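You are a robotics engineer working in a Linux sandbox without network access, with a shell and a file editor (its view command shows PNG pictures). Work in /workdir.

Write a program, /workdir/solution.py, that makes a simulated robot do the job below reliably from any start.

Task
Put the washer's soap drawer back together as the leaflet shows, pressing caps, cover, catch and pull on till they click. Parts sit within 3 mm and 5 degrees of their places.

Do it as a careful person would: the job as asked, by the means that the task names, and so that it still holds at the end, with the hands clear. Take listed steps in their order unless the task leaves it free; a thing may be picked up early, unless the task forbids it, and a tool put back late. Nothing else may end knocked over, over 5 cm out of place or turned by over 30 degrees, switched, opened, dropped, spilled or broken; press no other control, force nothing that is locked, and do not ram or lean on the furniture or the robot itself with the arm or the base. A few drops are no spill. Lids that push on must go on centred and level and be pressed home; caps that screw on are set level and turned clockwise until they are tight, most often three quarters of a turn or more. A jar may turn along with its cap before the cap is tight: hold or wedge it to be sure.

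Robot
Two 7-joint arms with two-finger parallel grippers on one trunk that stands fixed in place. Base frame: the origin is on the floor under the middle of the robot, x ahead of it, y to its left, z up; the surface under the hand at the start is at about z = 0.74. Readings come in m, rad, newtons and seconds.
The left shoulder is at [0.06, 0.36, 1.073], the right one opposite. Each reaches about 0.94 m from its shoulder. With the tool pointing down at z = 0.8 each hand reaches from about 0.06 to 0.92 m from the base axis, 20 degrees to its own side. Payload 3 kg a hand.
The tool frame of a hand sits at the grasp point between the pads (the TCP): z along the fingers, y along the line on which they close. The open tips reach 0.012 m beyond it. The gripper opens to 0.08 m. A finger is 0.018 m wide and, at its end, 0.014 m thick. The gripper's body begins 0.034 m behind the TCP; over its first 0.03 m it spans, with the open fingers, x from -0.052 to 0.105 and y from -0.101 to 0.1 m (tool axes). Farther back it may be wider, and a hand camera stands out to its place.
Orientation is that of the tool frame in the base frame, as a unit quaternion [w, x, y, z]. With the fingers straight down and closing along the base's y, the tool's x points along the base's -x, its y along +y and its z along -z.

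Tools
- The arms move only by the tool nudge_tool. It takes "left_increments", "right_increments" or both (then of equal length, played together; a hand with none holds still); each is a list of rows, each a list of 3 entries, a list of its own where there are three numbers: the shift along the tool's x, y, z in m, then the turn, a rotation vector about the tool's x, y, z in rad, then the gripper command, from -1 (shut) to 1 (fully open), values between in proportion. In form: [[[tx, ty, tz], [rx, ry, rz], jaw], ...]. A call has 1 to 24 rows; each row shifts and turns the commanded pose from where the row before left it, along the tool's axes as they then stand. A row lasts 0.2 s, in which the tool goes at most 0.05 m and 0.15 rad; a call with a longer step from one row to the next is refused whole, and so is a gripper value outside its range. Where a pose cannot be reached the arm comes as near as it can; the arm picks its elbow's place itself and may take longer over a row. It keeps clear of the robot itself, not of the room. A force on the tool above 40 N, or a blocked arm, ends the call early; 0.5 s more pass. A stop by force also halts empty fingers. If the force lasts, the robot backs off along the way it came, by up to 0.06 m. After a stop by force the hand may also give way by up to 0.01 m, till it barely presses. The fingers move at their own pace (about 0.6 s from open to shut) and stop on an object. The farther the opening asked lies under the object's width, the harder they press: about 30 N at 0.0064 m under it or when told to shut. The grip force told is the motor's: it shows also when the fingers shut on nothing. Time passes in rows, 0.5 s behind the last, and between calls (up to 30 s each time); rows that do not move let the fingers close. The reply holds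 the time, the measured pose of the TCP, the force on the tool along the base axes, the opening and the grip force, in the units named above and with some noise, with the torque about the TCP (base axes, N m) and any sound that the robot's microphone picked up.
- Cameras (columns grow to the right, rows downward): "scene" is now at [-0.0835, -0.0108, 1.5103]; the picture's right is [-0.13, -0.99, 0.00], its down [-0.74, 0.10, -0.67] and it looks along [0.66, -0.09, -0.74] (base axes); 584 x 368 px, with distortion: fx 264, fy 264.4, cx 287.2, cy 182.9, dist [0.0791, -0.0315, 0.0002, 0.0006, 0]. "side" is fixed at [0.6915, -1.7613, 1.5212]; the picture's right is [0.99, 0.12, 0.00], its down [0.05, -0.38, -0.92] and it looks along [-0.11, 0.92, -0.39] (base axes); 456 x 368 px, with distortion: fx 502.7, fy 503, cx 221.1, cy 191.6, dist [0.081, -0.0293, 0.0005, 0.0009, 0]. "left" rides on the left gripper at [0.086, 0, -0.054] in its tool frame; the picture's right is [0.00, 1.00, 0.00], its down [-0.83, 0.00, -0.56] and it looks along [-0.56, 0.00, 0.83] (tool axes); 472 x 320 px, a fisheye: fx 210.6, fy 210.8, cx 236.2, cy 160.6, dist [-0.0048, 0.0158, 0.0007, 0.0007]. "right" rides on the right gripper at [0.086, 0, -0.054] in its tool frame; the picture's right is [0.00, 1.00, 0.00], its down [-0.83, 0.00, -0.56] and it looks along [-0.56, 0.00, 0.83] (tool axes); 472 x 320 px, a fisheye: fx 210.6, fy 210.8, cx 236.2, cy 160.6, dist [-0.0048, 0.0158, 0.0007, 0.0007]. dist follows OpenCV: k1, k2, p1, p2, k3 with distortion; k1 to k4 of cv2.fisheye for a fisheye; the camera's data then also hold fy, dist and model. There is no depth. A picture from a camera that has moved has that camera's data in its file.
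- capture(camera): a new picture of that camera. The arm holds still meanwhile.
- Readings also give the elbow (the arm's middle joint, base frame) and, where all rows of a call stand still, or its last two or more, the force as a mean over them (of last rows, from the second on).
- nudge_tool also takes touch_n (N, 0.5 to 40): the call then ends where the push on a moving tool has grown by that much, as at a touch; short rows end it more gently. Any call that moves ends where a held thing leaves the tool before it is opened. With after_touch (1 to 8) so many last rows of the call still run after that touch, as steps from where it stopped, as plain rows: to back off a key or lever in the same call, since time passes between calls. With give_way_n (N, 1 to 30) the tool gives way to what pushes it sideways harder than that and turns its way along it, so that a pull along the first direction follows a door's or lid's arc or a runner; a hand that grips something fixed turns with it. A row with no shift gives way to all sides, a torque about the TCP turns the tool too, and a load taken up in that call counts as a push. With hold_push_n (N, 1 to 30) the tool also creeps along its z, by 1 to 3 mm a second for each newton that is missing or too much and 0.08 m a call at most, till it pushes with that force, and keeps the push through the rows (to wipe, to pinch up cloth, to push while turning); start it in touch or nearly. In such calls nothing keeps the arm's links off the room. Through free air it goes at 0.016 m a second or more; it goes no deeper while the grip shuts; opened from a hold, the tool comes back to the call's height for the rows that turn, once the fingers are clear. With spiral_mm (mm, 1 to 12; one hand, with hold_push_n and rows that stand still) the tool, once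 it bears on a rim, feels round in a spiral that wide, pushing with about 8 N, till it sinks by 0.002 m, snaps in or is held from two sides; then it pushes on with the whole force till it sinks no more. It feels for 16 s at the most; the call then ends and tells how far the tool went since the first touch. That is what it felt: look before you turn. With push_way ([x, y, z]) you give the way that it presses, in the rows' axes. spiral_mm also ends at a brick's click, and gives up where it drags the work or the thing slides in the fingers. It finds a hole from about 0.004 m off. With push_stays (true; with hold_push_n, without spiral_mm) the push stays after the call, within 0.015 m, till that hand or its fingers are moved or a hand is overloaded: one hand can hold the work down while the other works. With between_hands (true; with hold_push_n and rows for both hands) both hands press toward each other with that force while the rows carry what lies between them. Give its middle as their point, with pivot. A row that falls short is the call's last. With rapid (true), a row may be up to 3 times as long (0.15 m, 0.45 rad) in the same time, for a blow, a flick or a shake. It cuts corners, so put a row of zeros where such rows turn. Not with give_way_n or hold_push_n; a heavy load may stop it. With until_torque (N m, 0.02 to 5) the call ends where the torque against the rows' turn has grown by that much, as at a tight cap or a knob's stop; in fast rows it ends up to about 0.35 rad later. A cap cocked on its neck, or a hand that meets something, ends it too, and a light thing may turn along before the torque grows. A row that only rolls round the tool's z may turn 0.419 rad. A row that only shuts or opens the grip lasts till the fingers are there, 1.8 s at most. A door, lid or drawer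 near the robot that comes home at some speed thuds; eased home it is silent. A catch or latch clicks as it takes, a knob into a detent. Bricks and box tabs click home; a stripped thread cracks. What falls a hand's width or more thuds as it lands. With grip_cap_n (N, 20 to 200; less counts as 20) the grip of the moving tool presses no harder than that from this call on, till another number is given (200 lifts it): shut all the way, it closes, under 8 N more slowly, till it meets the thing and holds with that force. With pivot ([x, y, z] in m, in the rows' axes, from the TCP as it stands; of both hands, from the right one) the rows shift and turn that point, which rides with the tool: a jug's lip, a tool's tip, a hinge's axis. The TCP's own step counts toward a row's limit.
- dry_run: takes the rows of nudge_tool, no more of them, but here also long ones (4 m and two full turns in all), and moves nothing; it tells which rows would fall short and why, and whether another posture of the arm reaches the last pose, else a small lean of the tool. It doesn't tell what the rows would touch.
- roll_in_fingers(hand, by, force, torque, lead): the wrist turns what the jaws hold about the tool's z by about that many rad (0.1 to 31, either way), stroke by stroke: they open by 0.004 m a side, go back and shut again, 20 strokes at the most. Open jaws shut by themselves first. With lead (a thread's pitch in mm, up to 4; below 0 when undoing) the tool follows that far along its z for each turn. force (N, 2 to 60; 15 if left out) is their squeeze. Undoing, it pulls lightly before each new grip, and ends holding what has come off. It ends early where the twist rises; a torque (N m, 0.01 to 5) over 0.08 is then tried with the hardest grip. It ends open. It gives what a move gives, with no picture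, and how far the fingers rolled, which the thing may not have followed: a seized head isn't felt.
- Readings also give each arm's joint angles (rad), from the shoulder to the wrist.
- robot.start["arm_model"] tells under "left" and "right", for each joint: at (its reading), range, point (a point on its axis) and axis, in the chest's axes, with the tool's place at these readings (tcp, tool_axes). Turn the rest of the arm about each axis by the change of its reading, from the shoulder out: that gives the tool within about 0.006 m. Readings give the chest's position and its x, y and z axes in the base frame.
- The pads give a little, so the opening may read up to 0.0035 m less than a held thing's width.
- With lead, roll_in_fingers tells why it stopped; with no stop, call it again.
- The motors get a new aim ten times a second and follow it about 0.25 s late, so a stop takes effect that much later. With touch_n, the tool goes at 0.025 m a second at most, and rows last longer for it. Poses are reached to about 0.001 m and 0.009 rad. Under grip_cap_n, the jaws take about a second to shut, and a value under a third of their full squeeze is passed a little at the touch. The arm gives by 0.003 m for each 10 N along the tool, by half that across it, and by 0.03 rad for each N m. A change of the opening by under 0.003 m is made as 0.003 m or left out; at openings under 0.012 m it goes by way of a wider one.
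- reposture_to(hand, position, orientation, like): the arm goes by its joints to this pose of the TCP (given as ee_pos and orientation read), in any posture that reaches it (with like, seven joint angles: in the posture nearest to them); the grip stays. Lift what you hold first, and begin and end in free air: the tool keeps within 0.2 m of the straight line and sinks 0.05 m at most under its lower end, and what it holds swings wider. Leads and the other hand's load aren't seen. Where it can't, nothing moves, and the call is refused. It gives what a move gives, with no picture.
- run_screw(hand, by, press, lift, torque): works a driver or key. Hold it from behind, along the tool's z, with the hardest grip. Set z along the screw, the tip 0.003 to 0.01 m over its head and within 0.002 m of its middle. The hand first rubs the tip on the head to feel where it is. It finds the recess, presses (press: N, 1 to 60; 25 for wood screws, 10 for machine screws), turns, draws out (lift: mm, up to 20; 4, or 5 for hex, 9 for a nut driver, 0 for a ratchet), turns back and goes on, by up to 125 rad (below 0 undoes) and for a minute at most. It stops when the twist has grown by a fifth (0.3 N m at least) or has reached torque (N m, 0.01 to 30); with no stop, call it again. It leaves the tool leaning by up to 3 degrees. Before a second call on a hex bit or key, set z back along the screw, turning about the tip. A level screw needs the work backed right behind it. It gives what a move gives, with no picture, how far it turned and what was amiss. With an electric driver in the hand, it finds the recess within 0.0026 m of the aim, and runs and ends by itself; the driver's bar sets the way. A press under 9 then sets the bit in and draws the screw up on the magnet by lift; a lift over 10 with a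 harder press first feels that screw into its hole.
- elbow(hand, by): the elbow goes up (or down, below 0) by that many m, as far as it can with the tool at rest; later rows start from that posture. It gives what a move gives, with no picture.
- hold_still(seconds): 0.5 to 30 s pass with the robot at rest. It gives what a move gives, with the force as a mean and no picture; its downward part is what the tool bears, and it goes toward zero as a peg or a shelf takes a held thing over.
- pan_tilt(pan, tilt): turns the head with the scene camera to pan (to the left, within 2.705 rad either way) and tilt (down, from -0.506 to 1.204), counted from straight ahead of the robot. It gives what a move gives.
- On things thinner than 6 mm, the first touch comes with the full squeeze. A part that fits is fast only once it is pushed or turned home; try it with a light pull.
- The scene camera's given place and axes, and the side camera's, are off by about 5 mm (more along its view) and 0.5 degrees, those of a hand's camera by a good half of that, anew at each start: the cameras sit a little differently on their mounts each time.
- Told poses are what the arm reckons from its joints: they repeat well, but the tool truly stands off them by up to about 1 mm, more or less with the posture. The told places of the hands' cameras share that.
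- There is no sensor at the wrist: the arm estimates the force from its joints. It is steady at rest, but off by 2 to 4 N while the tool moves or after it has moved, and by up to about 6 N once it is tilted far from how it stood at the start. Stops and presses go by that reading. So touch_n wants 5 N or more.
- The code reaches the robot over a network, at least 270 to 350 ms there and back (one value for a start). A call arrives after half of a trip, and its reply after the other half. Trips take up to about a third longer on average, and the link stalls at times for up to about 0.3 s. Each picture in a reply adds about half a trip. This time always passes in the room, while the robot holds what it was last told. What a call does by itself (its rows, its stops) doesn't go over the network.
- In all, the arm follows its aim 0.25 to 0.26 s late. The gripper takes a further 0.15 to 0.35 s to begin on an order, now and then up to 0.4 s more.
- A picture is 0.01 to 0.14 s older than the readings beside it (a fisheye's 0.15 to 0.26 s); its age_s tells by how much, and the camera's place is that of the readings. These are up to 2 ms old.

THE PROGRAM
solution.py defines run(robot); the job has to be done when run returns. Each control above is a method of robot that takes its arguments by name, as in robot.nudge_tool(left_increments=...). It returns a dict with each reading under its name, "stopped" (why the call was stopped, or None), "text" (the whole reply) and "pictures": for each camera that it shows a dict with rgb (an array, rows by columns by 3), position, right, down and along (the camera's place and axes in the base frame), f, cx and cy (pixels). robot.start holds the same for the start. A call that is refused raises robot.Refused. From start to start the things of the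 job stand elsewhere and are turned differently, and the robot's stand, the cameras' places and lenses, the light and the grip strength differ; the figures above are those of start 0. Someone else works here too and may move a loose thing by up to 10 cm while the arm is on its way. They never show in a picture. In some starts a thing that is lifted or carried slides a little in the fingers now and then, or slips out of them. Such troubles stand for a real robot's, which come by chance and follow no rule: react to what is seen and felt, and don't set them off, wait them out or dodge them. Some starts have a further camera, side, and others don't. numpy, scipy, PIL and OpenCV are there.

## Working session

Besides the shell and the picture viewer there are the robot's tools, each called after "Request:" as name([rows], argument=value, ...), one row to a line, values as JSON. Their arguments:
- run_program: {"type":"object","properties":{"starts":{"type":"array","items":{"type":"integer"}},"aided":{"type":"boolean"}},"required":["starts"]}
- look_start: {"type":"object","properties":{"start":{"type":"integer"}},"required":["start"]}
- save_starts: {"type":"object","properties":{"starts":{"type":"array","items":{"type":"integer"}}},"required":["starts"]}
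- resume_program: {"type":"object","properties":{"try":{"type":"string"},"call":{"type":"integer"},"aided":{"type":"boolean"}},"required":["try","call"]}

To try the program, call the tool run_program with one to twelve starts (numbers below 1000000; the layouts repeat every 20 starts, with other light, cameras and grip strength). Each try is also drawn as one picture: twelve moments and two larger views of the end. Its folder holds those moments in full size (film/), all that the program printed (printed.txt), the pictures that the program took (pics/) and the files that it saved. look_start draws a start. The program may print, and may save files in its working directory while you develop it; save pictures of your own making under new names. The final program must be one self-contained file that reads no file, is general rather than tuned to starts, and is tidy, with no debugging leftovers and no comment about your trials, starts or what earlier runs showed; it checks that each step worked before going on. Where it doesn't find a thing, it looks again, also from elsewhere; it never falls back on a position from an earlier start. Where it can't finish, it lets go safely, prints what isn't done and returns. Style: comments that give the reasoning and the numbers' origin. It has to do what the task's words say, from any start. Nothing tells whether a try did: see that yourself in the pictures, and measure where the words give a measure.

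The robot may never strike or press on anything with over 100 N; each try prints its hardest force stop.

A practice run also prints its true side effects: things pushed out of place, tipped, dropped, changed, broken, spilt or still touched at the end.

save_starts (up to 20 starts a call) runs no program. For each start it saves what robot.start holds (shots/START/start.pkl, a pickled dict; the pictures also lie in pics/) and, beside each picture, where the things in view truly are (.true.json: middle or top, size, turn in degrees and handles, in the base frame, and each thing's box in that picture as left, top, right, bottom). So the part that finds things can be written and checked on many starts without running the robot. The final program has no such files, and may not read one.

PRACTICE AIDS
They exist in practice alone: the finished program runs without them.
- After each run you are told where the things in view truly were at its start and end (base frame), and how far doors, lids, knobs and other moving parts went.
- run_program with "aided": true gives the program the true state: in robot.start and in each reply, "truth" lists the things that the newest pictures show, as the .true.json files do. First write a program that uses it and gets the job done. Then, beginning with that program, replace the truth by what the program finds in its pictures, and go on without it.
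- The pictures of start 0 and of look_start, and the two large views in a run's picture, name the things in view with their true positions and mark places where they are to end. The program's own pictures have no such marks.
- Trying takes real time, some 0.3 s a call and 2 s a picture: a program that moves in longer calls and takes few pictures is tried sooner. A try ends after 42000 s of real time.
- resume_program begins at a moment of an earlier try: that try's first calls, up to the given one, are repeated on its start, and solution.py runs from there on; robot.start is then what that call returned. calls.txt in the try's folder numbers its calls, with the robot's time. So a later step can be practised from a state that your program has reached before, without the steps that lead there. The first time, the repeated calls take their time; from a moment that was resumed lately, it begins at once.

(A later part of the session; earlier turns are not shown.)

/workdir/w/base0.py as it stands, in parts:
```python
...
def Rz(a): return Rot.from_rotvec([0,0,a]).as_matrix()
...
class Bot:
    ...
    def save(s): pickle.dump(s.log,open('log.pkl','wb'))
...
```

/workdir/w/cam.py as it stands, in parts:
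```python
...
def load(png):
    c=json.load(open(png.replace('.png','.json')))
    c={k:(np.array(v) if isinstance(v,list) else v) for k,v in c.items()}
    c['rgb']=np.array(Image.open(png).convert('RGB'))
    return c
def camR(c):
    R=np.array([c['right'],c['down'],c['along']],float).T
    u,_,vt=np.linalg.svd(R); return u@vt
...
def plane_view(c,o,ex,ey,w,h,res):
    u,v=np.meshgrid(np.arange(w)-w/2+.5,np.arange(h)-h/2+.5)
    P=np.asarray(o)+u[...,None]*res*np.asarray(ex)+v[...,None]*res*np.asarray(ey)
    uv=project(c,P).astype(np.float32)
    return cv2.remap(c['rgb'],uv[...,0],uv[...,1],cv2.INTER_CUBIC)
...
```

Request:
run_program(starts=[8,12], aided=true)

```text
start 8: the program ran to its end; ended at 126 s after 96 calls; force stops 0; side effects: none; picture: runs/005_start8/film.png
truly, at the start (base frame, m): white dispenser body middle [0.551, 0.006, 0.766], turned -5.0 degrees; long grey divider middle [0.762, 0.231, 0.763], turned 98.0 degrees; short green divider middle [0.553, 0.33, 0.772], turned 31.0 degrees; orange liquid gate middle [0.614, 0.227, 0.776], turned 31.0 degrees; light blue softener insert middle [0.449, -0.366, 0.761], turned -54.0 degrees; white front panel middle [0.783, -0.537, 0.775], turned -119.0 degrees; purple siphon cap middle [0.485, -0.104, 0.749], turned 41.0 degrees; purple siphon cap middle [0.717, -0.034, 0.749], turned -80.0 degrees; light blue softener cover middle [0.681, -0.341, 0.753], turned 133.0 degrees; red release catch middle [0.67, -0.1, 0.751], turned 87.0 degrees; silver drawer pull middle [0.641, -0.215, 0.75], turned -44.0 degrees; wooden drying rack middle [0.613, 0.297, 0.751], turned -59.0 degrees
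truly, at the end (base frame, m): white dispenser body middle [0.551, 0.006, 0.766], turned -5.0 degrees; long grey divider middle [0.762, 0.231, 0.763], turned 98.0 degrees; short green divider middle [0.553, 0.33, 0.772], turned 31.0 degrees; orange liquid gate middle [0.614, 0.227, 0.776], turned 31.0 degrees; light blue softener insert middle [0.449, -0.366, 0.761], turned -54.0 degrees; white front panel middle [0.783, -0.537, 0.775], turned -119.0 degrees; purple siphon cap middle [0.485, -0.104, 0.749], turned 41.0 degrees; purple siphon cap middle [0.717, -0.034, 0.749], turned -80.0 degrees; light blue softener cover middle [0.681, -0.341, 0.753], turned 133.0 degrees; red release catch middle [0.67, -0.1, 0.751], turned 87.0 degrees; silver drawer pull middle [0.641, -0.215, 0.75], turned -44.0 degrees; wooden drying rack middle [0.613, 0.297, 0.751], turned -59.0 degrees
short [-0.0388  0.0305  0.0058] angles: [-0.045, -0.401, -0.284, 2.529, -0.127, 1.005, -0.236]
right_elbow: [0.0079, -0.381, 1.3951]
left joints allow a turn about the tool's z of: [4.014, -1.92]
chest position: [-0.0001, 0.0001, 1.073]
chest axes: [[1.0, 0.0, 0.0], [0.0, 1.0, 0.0], [0.0, 0.0, 1.0]]
head pan, tilt: [-0.136, 0.864]
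short [-0.0427  0.0704 -0.097 ] 045, -0.401, -0.284, 2.529, -0.127, 1.005, -0.236]
right_elbow: [0.0079, -0.381, 1.3951]
left joints allow a turn about the tool's z of: [4.014, -1.745]
chest position: [-0.0002, 0.0, 1.073]
chest axes: [[1.0, 0.0, 0.0001], [0.0, 1.0, 0.0001], [-0.0001, -0.0001, 1.0]]
head pan, tilt: [-0.136, 0.864]
short [-0.0069  0.0607 -0.019 ] s: [-0.047, -0.401, -0.284, 2.529, -0.127, 1.005, -0.236]
right_elbow: [0.0079, -0.381, 1.3951]
left joints allow a turn about the tool's z of: [4.014, -1.745]
chest position: [-0.0001, 0.0, 1.073]
chest axes: [[1.0, 0.0, 0.0], [0.0, 1.0, 0.0001], [0.0, -0.0001, 1.0]]
head pan, tilt: [-0.136, 0.864]

start 12: the program ran to its end; ended at 293 s after 211 calls; force stops 2, the hardest at 109 N; side effects: none; picture: runs/005_start12/film.png
truly, at the start (base frame, m): white dispenser body middle [0.549, -0.052, 0.766], turned 13.0 degrees; long grey divider middle [0.741, -0.071, 0.763], turned 86.0 degrees; short green divider middle [0.657, 0.313, 0.772], turned -1.0 degrees; orange liquid gate middle [0.654, 0.193, 0.776], turned -1.0 degrees; light blue softener insert middle [0.54, -0.194, 0.761], turned 180.0 degrees; white front panel middle [0.521, -0.479, 0.775], turned 136.0 degrees; purple siphon cap middle [0.762, 0.106, 0.749], turned -76.0 degrees; purple siphon cap middle [0.498, -0.262, 0.749], turned -29.0 degrees; light blue softener cover middle [0.633, -0.335, 0.753], turned -165.0 degrees; red release catch middle [0.695, -0.249, 0.751], turned 143.0 degrees; silver drawer pull middle [0.46, -0.345, 0.75], turned 35.0 degrees; wooden drying rack middle [0.69, 0.252, 0.751], turned -91.0 degrees
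truly, at the end (base frame, m): white dispenser body middle [0.549, -0.052, 0.766], turned 13.0 degrees; long grey divider middle [0.741, -0.071, 0.763], turned 86.0 degrees; short green divider middle [0.657, 0.313, 0.772], turned -1.0 degrees; orange liquid gate middle [0.654, 0.193, 0.776], turned -1.0 degrees; light blue softener insert middle [0.544, -0.192, 0.761], turned 179.0 degrees; white front panel middle [0.521, -0.479, 0.775], turned 136.0 degrees; purple siphon cap middle [0.762, 0.106, 0.749], turned -76.0 degrees; purple siphon cap middle [0.498, -0.262, 0.749], turned -29.0 degrees; light blue softener cover middle [0.633, -0.335, 0.753], turned -165.0 degrees; red release catch middle [0.695, -0.249, 0.751], turned 143.0 degrees; silver drawer pull middle [0.46, -0.345, 0.75], turned 35.0 degrees
refused it found no way there; nothing moved
STOP stopped in row 4 (right hand): the force on the tool passed its limit at 109 N (the readings are from after the stop); the commanded pose is now the measured one
STOP stopped in row 4 (right hand): the force on the tool passed its limit at 106 N (the readings are from after the stop); the commanded pose is now the measured one
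```

```bash
cd /workdir; cat > w/leaf.py <<'EOF'
import sys; sys.path.insert(0,'w')
from cam import *
from base0 import *
log=pickle.load(open('runs/005_start8/log.pkl','rb'))
L=[t for t in log[0]['truth'] if t['name']=='leaflet'][0]
D=np.radians
az=D(L['yaw']+90)
f=Rz(az)@[1,0,0]; l=Rz(az)@[0,1,0]; up=f*np.sin(D(26.8))+np.array([0,0,np.cos(D(26.8))])
c=np.array(L['centre'])-f*0.03
W=np.zeros((3*440,4*480,3),np.uint8)
for r in log:
    if r['tag'].startswith('leaf'):
        _,y,v=r['tag'].split(); y=float(y);v=float(v)
        p=list(r['pictures'].values())[0]
        im=plane_view(p,c+l*y+up*v,-l,-up,480,440,0.00025)
        i=[0.07,-0.015,-0.1].index(v); j=[0.15,0.05,-0.05,-0.15].index(y)
        W[i*440:i*440+440,j*480:j*480+480]=im
Image.fromarray(W).save('w/leaf.png')
EOF
python3 w/leaf.py
```

```text
(no output)
```

View /workdir/w/leaf.png

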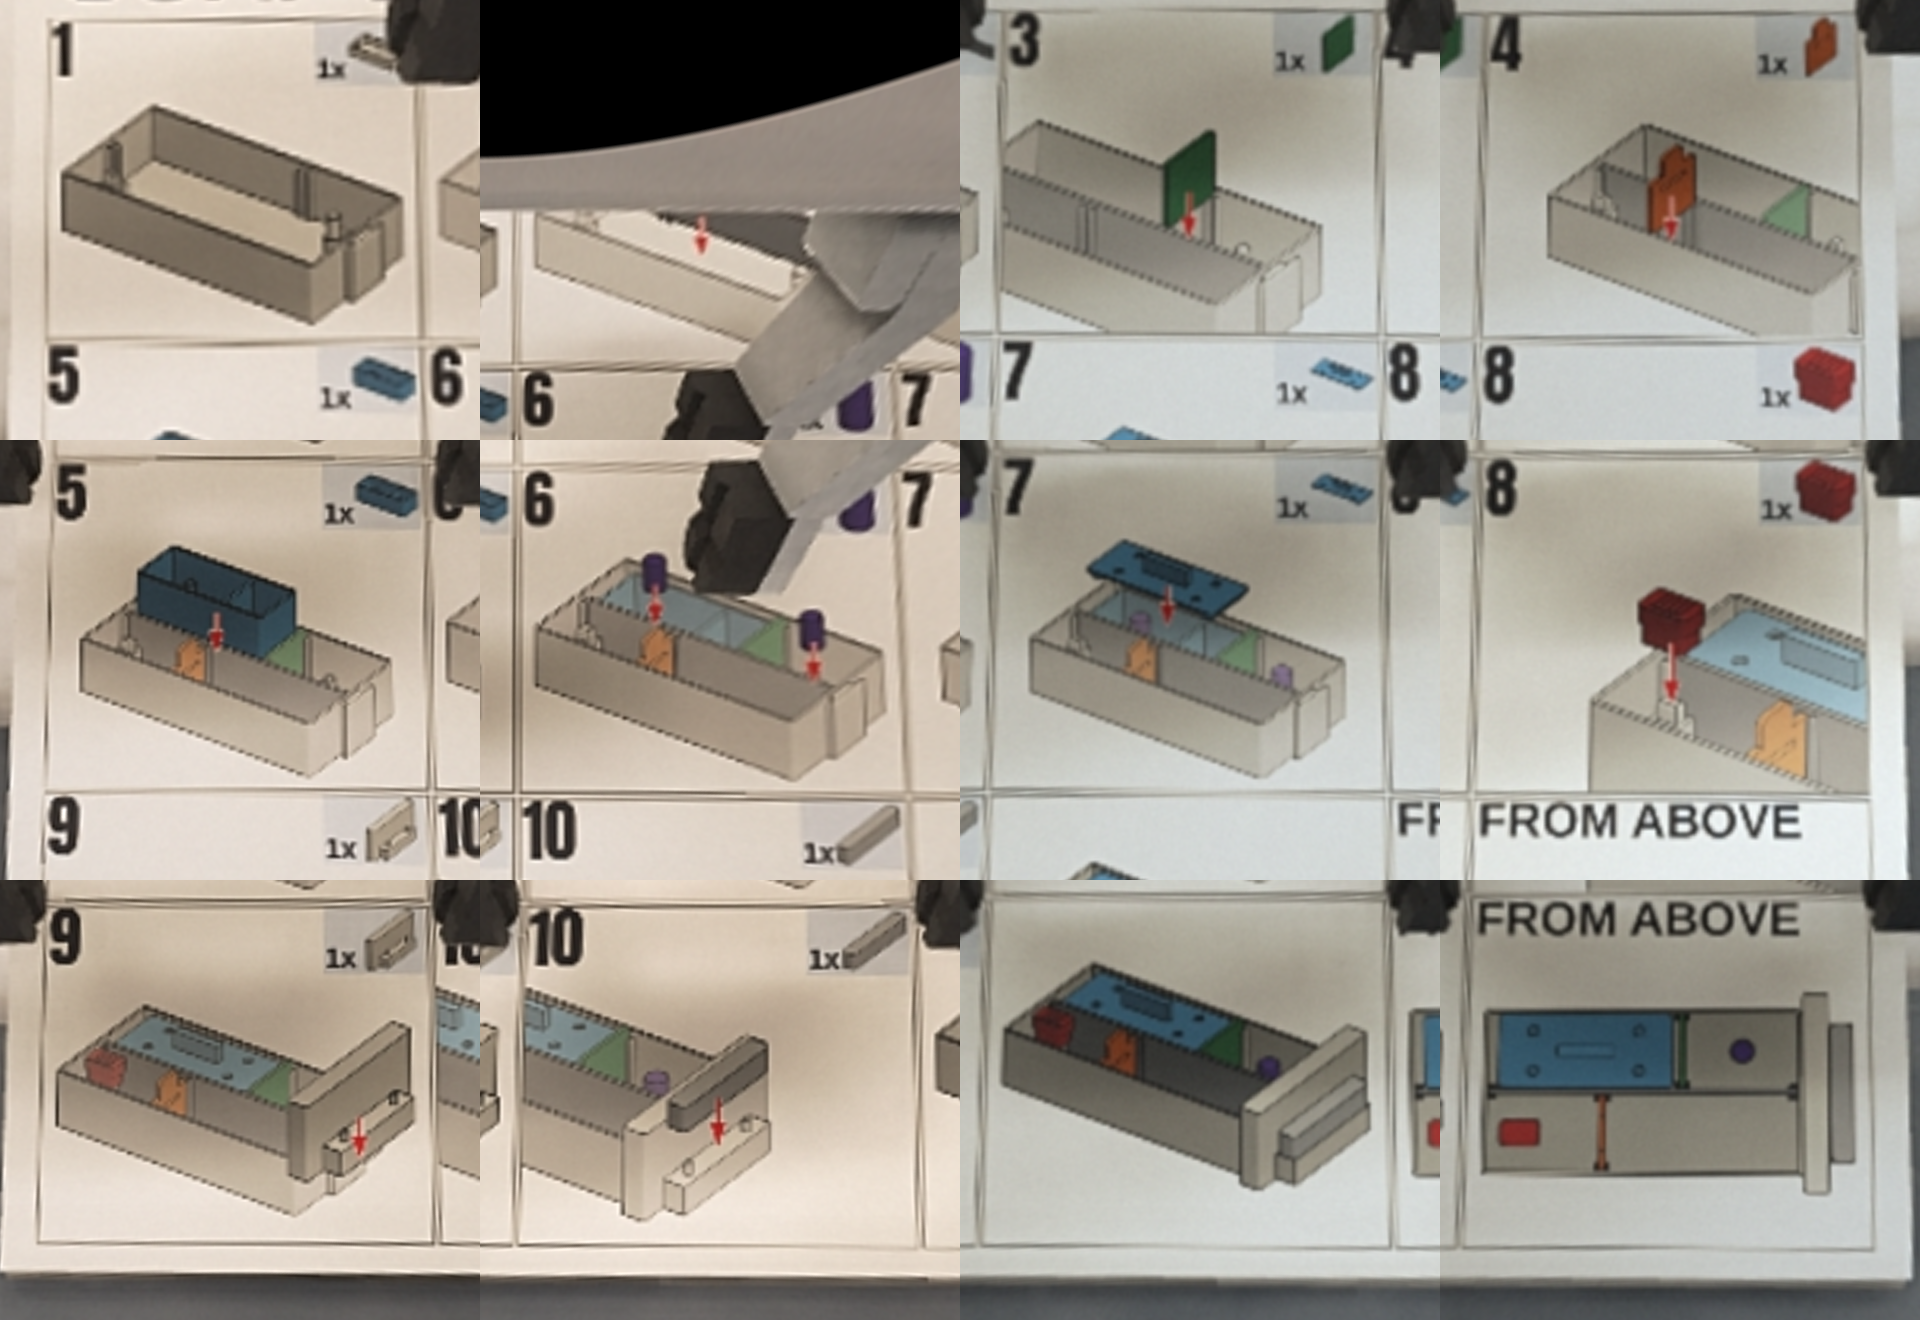

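```bash
cd /workdir; cat > w/show.py <<'EOF'
import sys; sys.path.insert(0,'/workdir/w')
from cam import *
from base0 import *
from PIL import ImageDraw
def sheet(ims,labels,out,cols):
    h,w=ims[0].shape[:2]; rows=(len(ims)+cols-1)//cols
    W=Image.new('RGB',(w*cols,h*rows))
    for k,(i,l) in enumerate(zip(ims,labels)):
        I=Image.fromarray(i); ImageDraw.Draw(I).text((3,3),l,fill=(255,255,0)); W.paste(I,((k%cols)*w,(k//cols)*h))
    W.save(out)
def axis_view(p,fov,size,dist=0.14):
    R=camR(p); 
    return plane_view(p,p['position']+R[:,2]*dist,-R[:,0],-R[:,1],size,size,fov/size)
if __name__=='__main__':
    log=pickle.load(open(sys.argv[1]+'/log.pkl','rb'))
    ims=[];ls=[]
    for i,r in enumerate(log):
        if any(k in r['tag'] for k in sys.argv[2].split(',')):
            p=list(r['pictures'].values())[0]
            ims.append(axis_view(p,float(sys.argv[3]),int(sys.argv[4])));ls.append(f"{i} {r['tag']}")
    print(ls)
    sl=slice(*[int(x) for x in sys.argv[6].split(':')]) if len(sys.argv)>6 else slice(None)
    sheet(ims[sl],ls[sl],'/workdir/w/m.png',int(sys.argv[5]))
EOF
python3 w/show.py runs/005_start12 body 0.19 480 4 0:12; grep -n "stop" runs/005_start12/calls.txt
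```

```text
['0 body 0 13 88', '1 body 0.07 13 88', '2 body -0.07 13 88', '3 body 0.08 13 50', '4 body -0.11 13 45', '5 body 0 58 55', '6 body 0 103 55', '7 body 0.08 103 50', '8 body -0.07 103 50', '9 body -0.07 160 55', '10 body 0.11 170 50', '11 body 0 -32 55', '12 body 0 -77 55', '13 body 0.08 -77 50', '14 body -0.07 -77 50']
```

View /workdir/w/m.png

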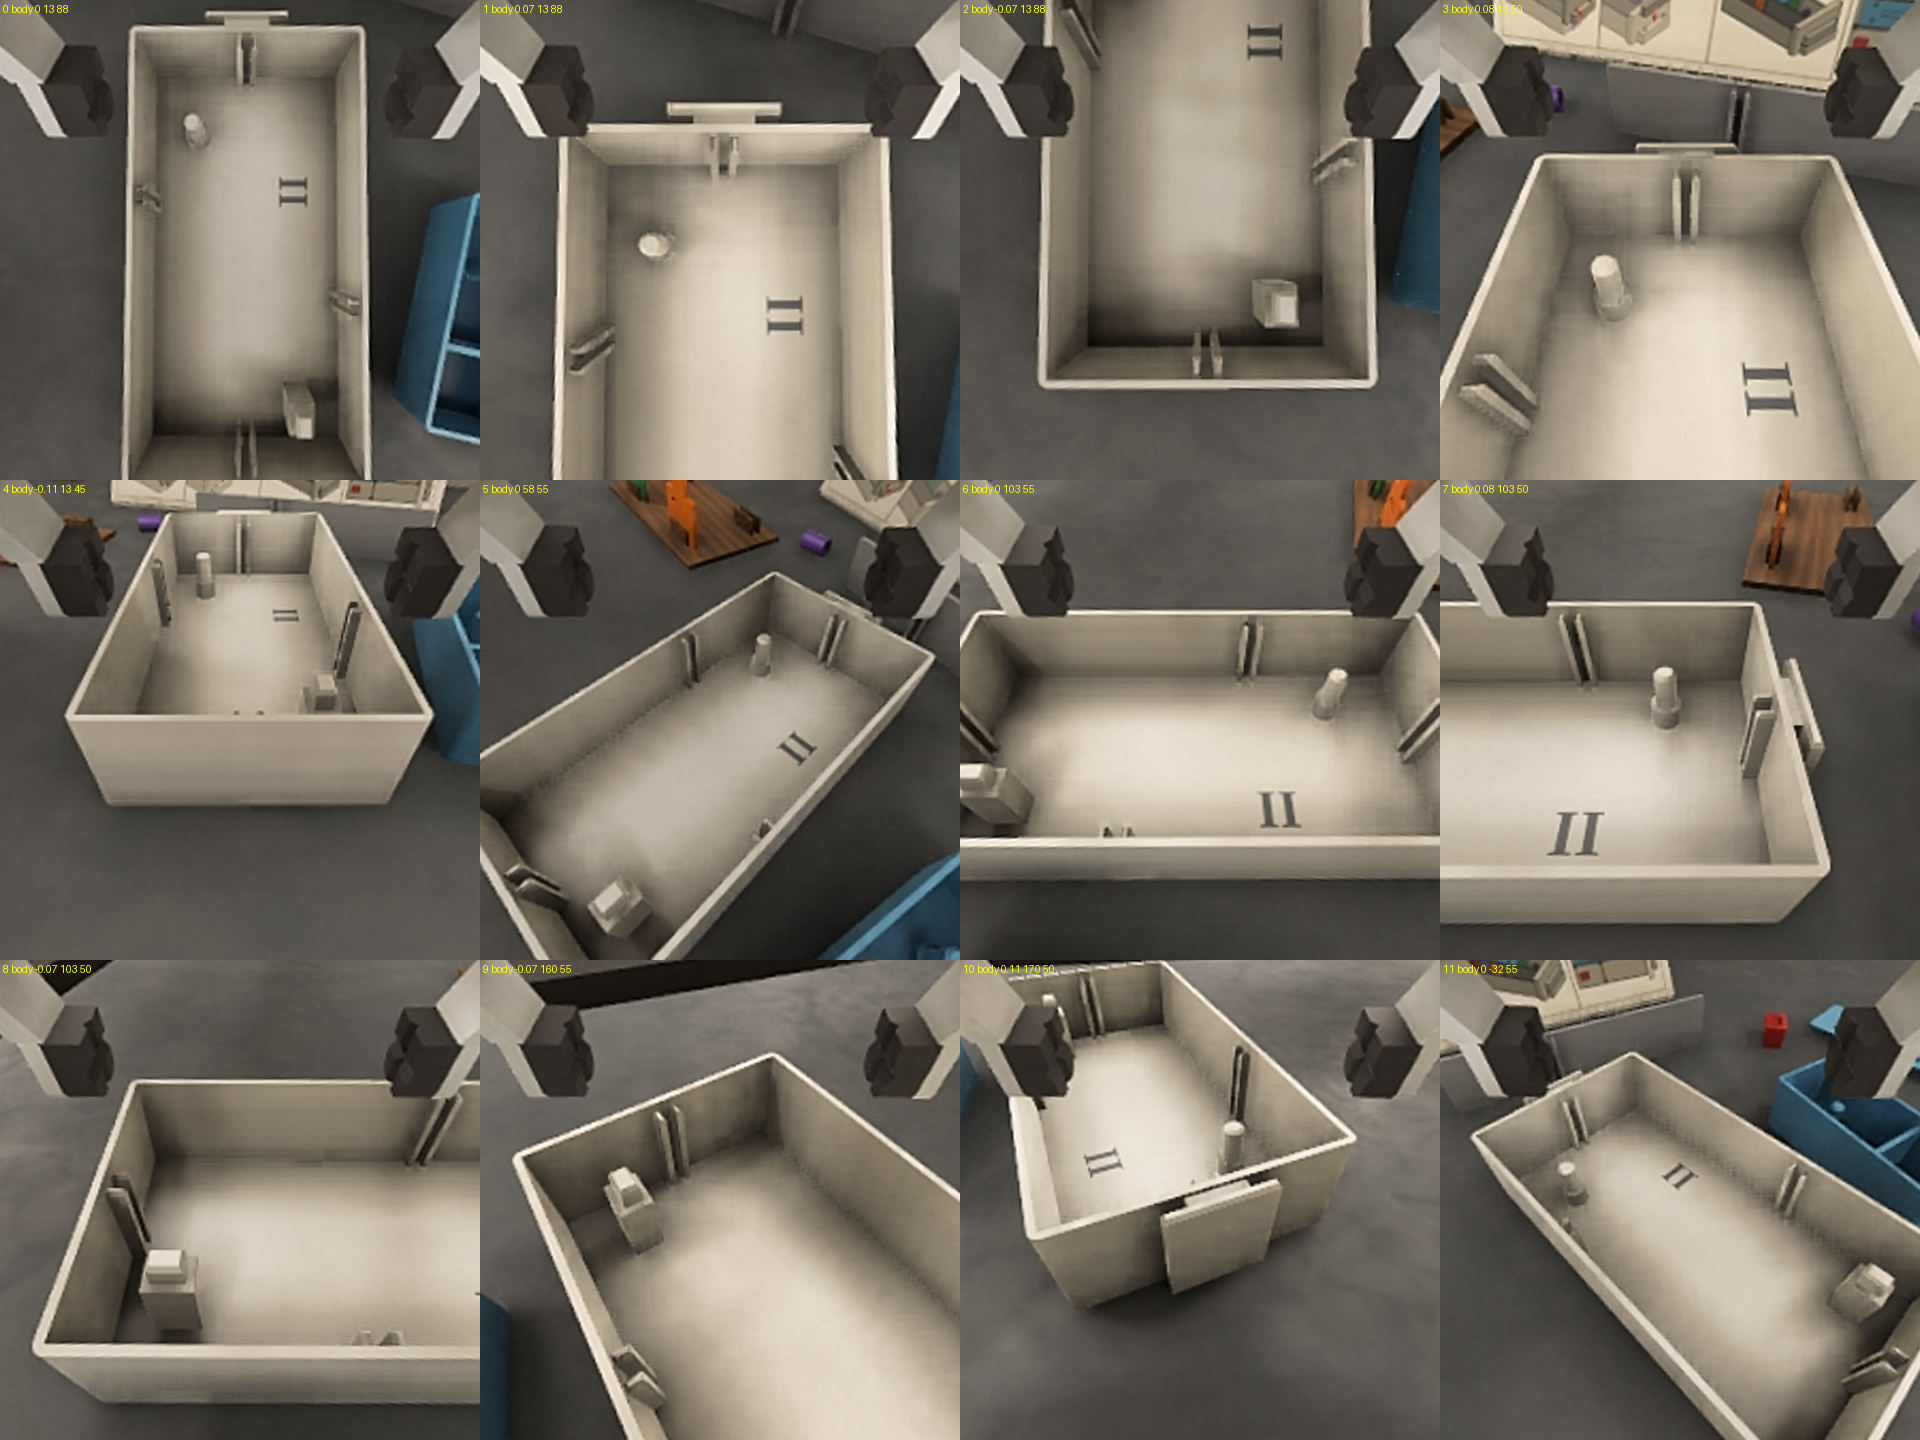

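```bash
cd /workdir; python3 w/show.py runs/005_start12 insert,cover,panel,grey 0.17 450 4; cp w/m.png w/m1.png;  python3 w/show.py runs/005_start12 "catch,pull,cap " 0.11 450 4; cp w/m.png w/m2.png; python3 w/show.py runs/005_start8 "rack,gate,green" 0.16 450 4; cp w/m.png w/m3.png
```

```text
['15 light blue softener insert 0 88', '16 light blue softener insert 0 50', '17 light blue softener insert 90 50', '18 light blue softener insert 135 50', '19 light blue softener cover 15 88', '20 light blue softener cover 15 40', '21 light blue softener cover 105 35', '22 light blue softener cover -75 35', '32 white front panel -44 88', '33 white front panel -44 35', '34 white front panel 136 35', '35 white front panel 46 45', '36 white front panel 136 70', '37 white front panel -44 65', '38 long grey divider -4 50', '39 long grey divider 50 50']
['23 red release catch -37 88', '24 red release catch -37 30', '25 red release catch 53 30', '26 red release catch 8 40', '27 red release catch 143 40', '28 silver drawer pull 35 88', '29 silver drawer pull 35 30', '30 silver drawer pull 125 35', '31 silver drawer pull 170 35', '40 cap -119 40', '41 cap -29 35']
['13 wooden drying rack 0 85', '14 wooden drying rack -60 45', '15 wooden drying rack 60 45', '16 wooden drying rack 0 45', '17 wooden drying rack -120 50', '18 orange liquid gate 31 30', '19 orange liquid gate -14 35', '20 orange liquid gate -59 40', '21 orange liquid gate -120 40', '22 short green divider 31 30', '23 short green divider -14 35', '24 short green divider 76 35']
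```

View /workdir/w/m1.png

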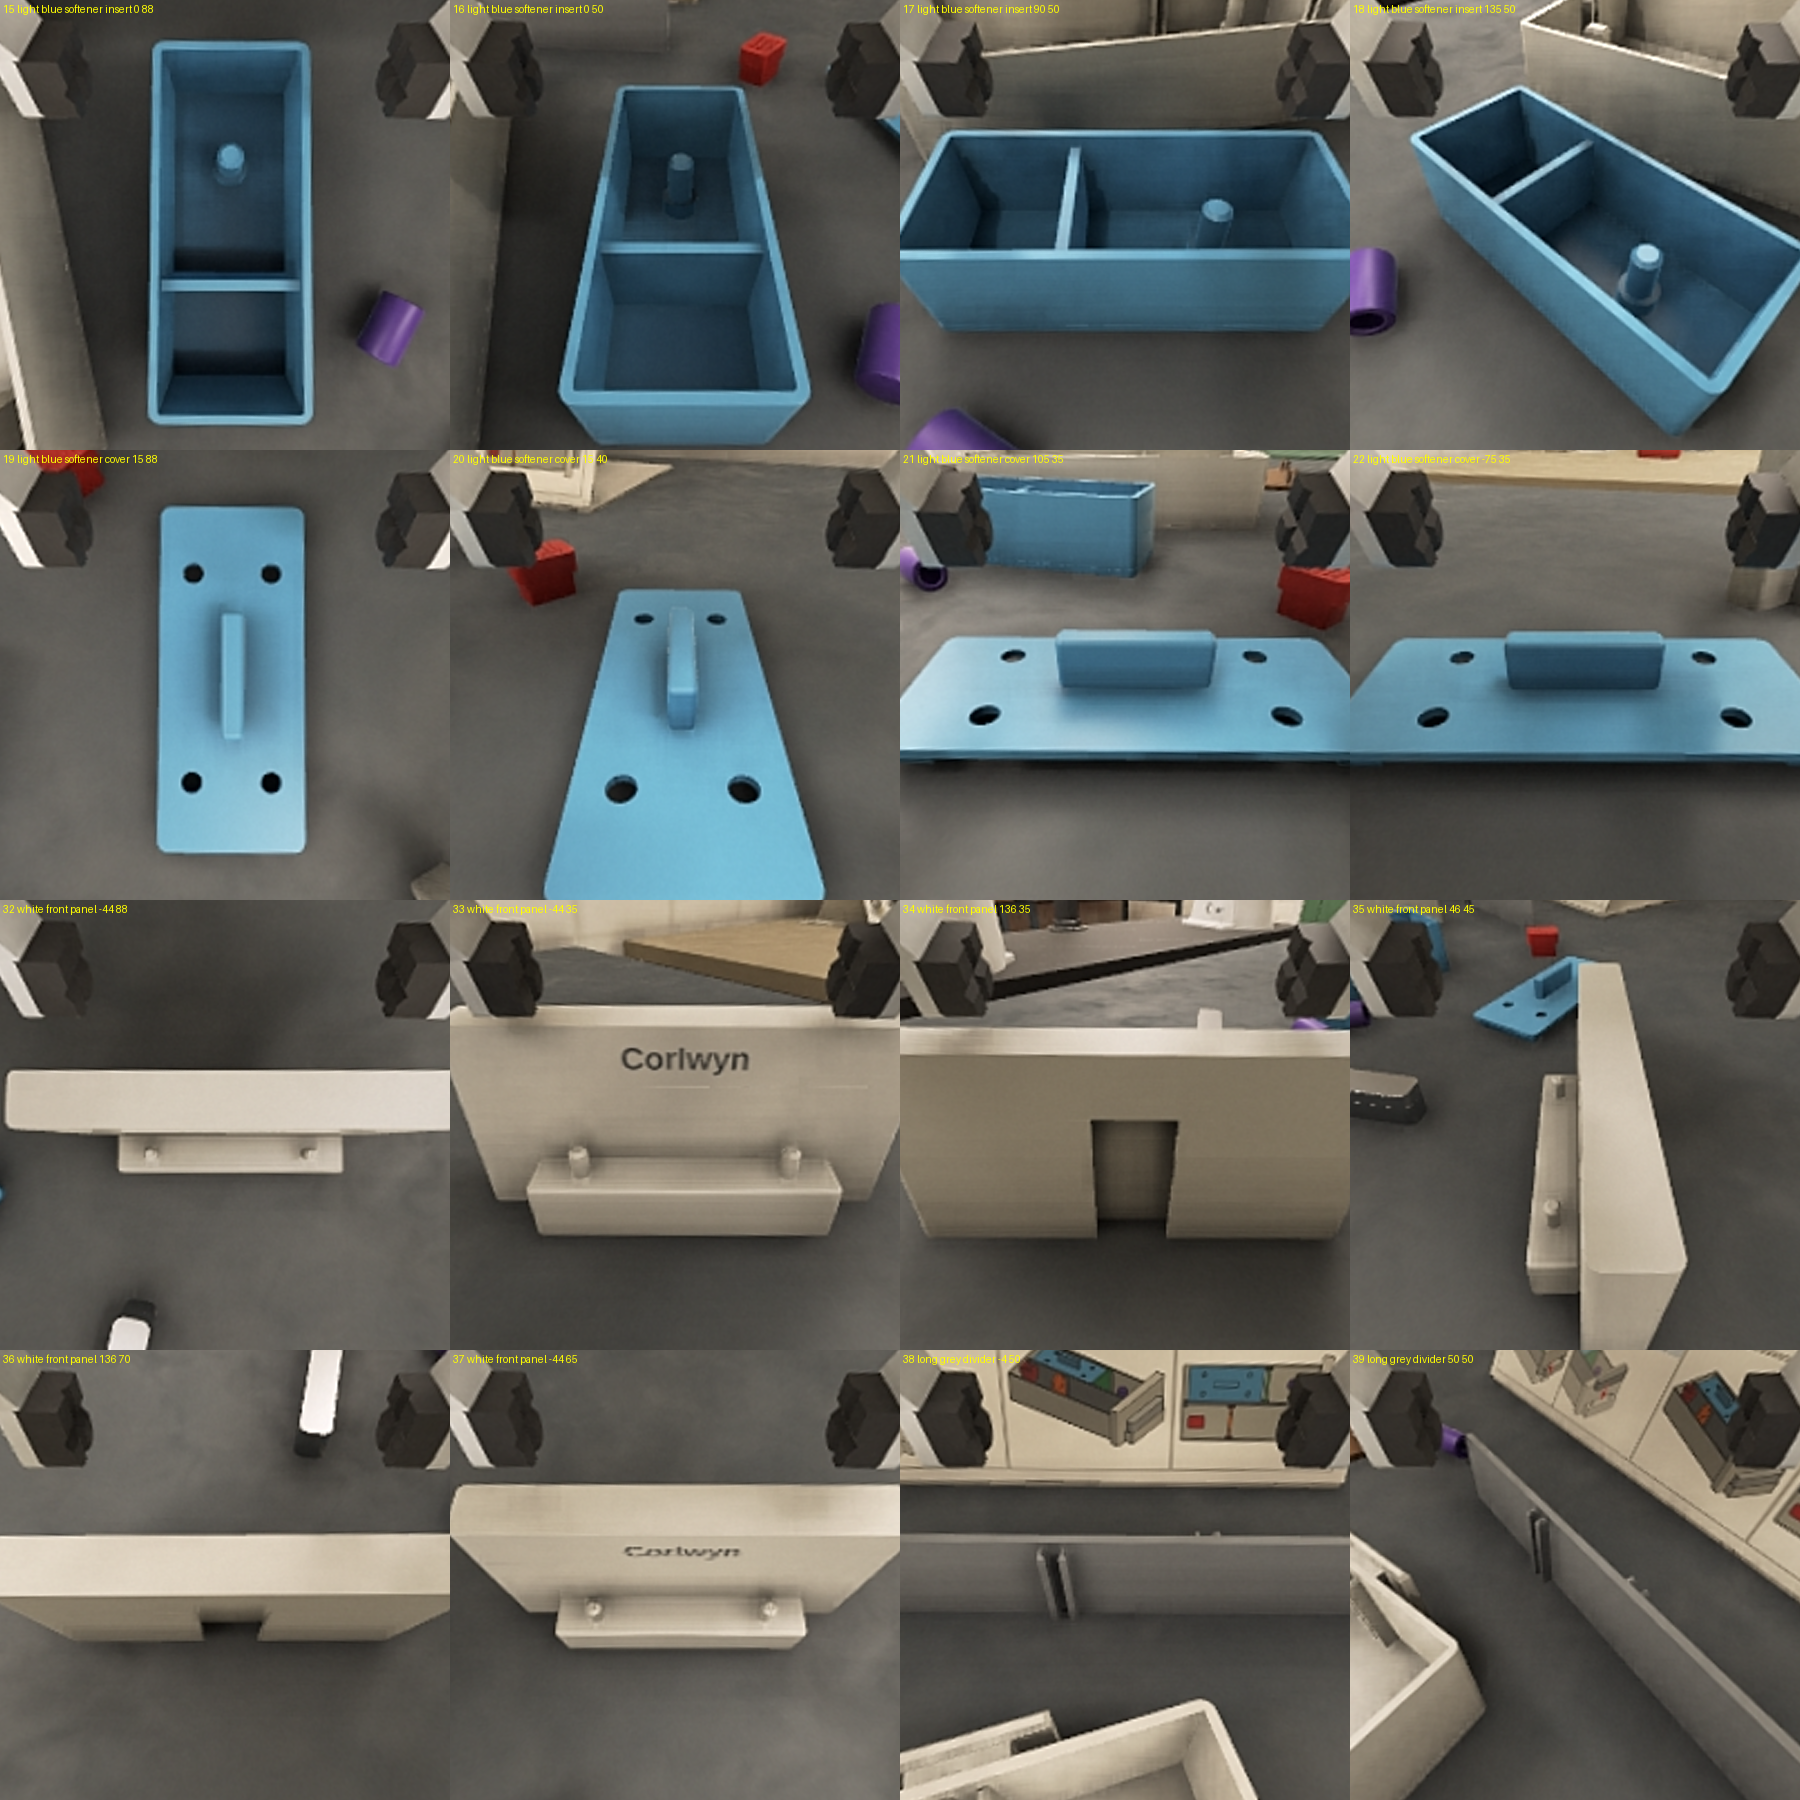

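View /workdir/w/m2.png

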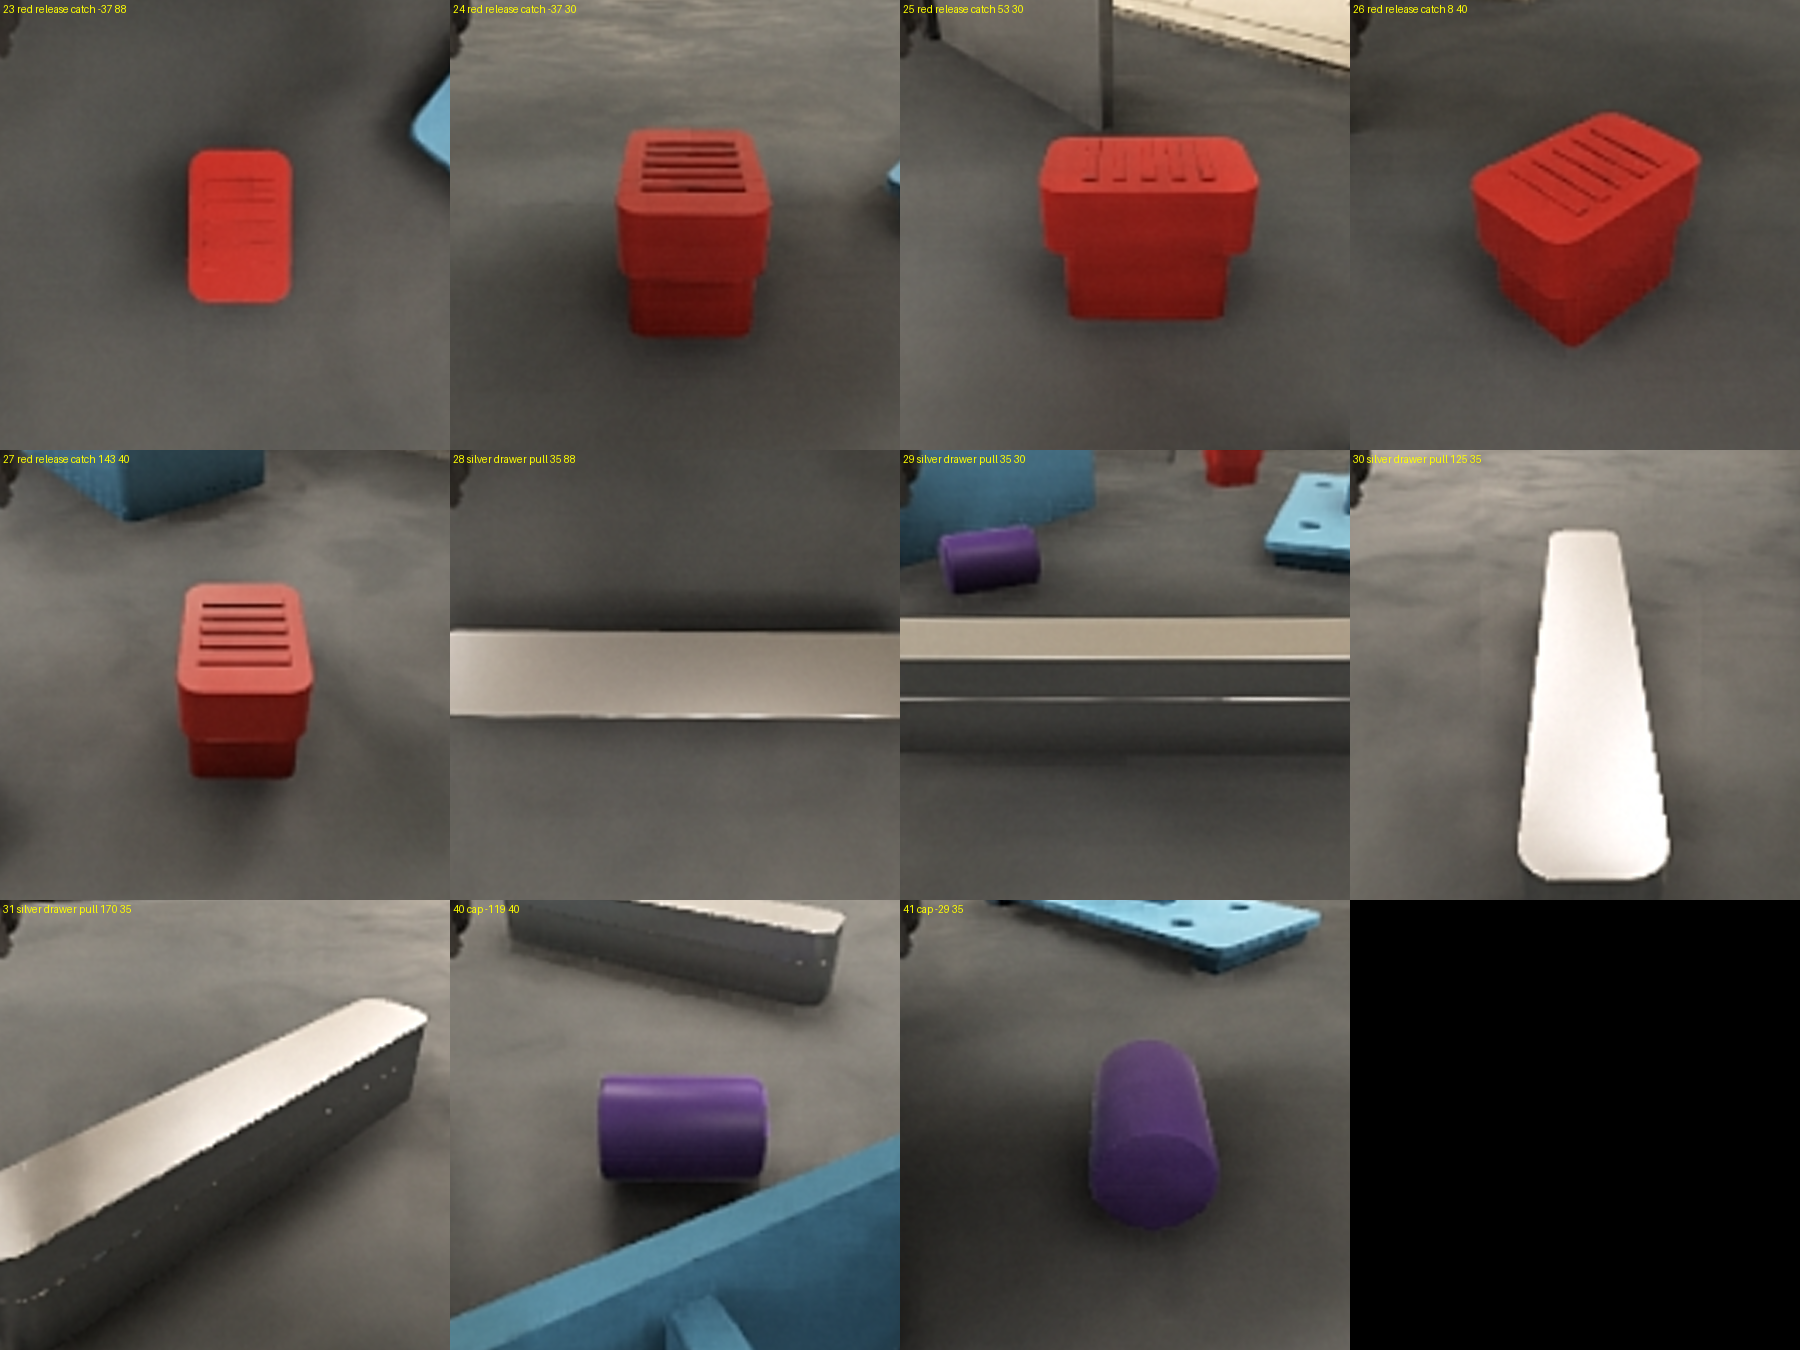

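View /workdir/w/m3.png

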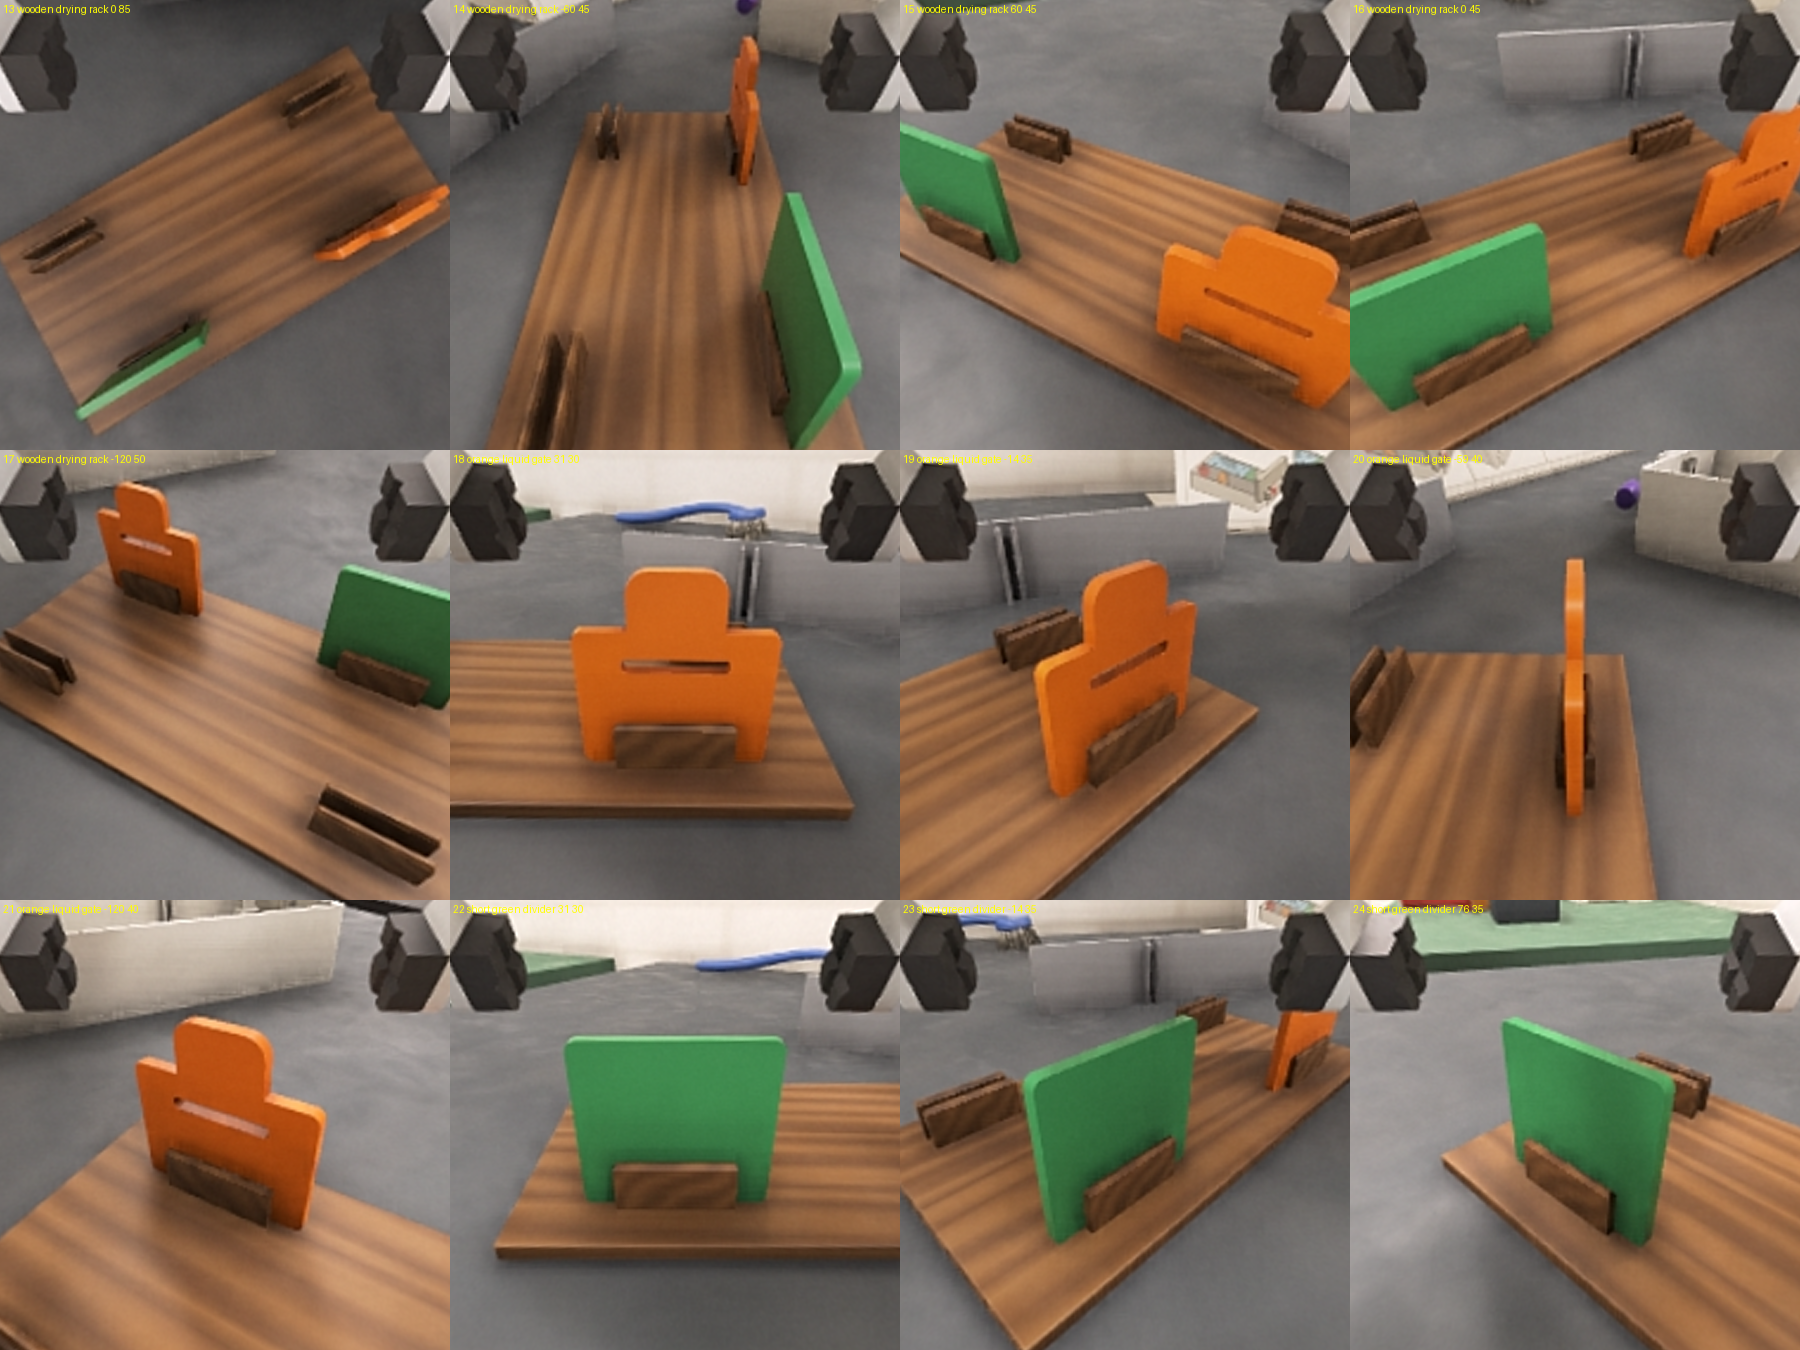

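Request:
save_starts(starts=[20,22,29,31,34,49,69,42])

```text
shots/20: start.pkl, pics/000_scene.true.json, pics/000_right.true.json, pics/000_left.true.json
shots/22: start.pkl, pics/000_scene.true.json, pics/000_right.true.json, pics/000_left.true.json, pics/000_side.true.json
shots/29: start.pkl, pics/000_scene.true.json, pics/000_right.true.json, pics/000_left.true.json, pics/000_side.true.json
shots/31: start.pkl, pics/000_scene.true.json, pics/000_right.true.json, pics/000_left.true.json, pics/000_side.true.json
shots/34: start.pkl, pics/000_scene.true.json, pics/000_right.true.json, pics/000_left.true.json, pics/000_side.true.json
shots/49: start.pkl, pics/000_scene.true.json, pics/000_right.true.json, pics/000_left.true.json, pics/000_side.true.json
shots/69: start.pkl, pics/000_scene.true.json, pics/000_right.true.json, pics/000_left.true.json, pics/000_side.true.json
shots/42: start.pkl, pics/000_scene.true.json, pics/000_right.true.json, pics/000_left.true.json, pics/000_side.true.json
```

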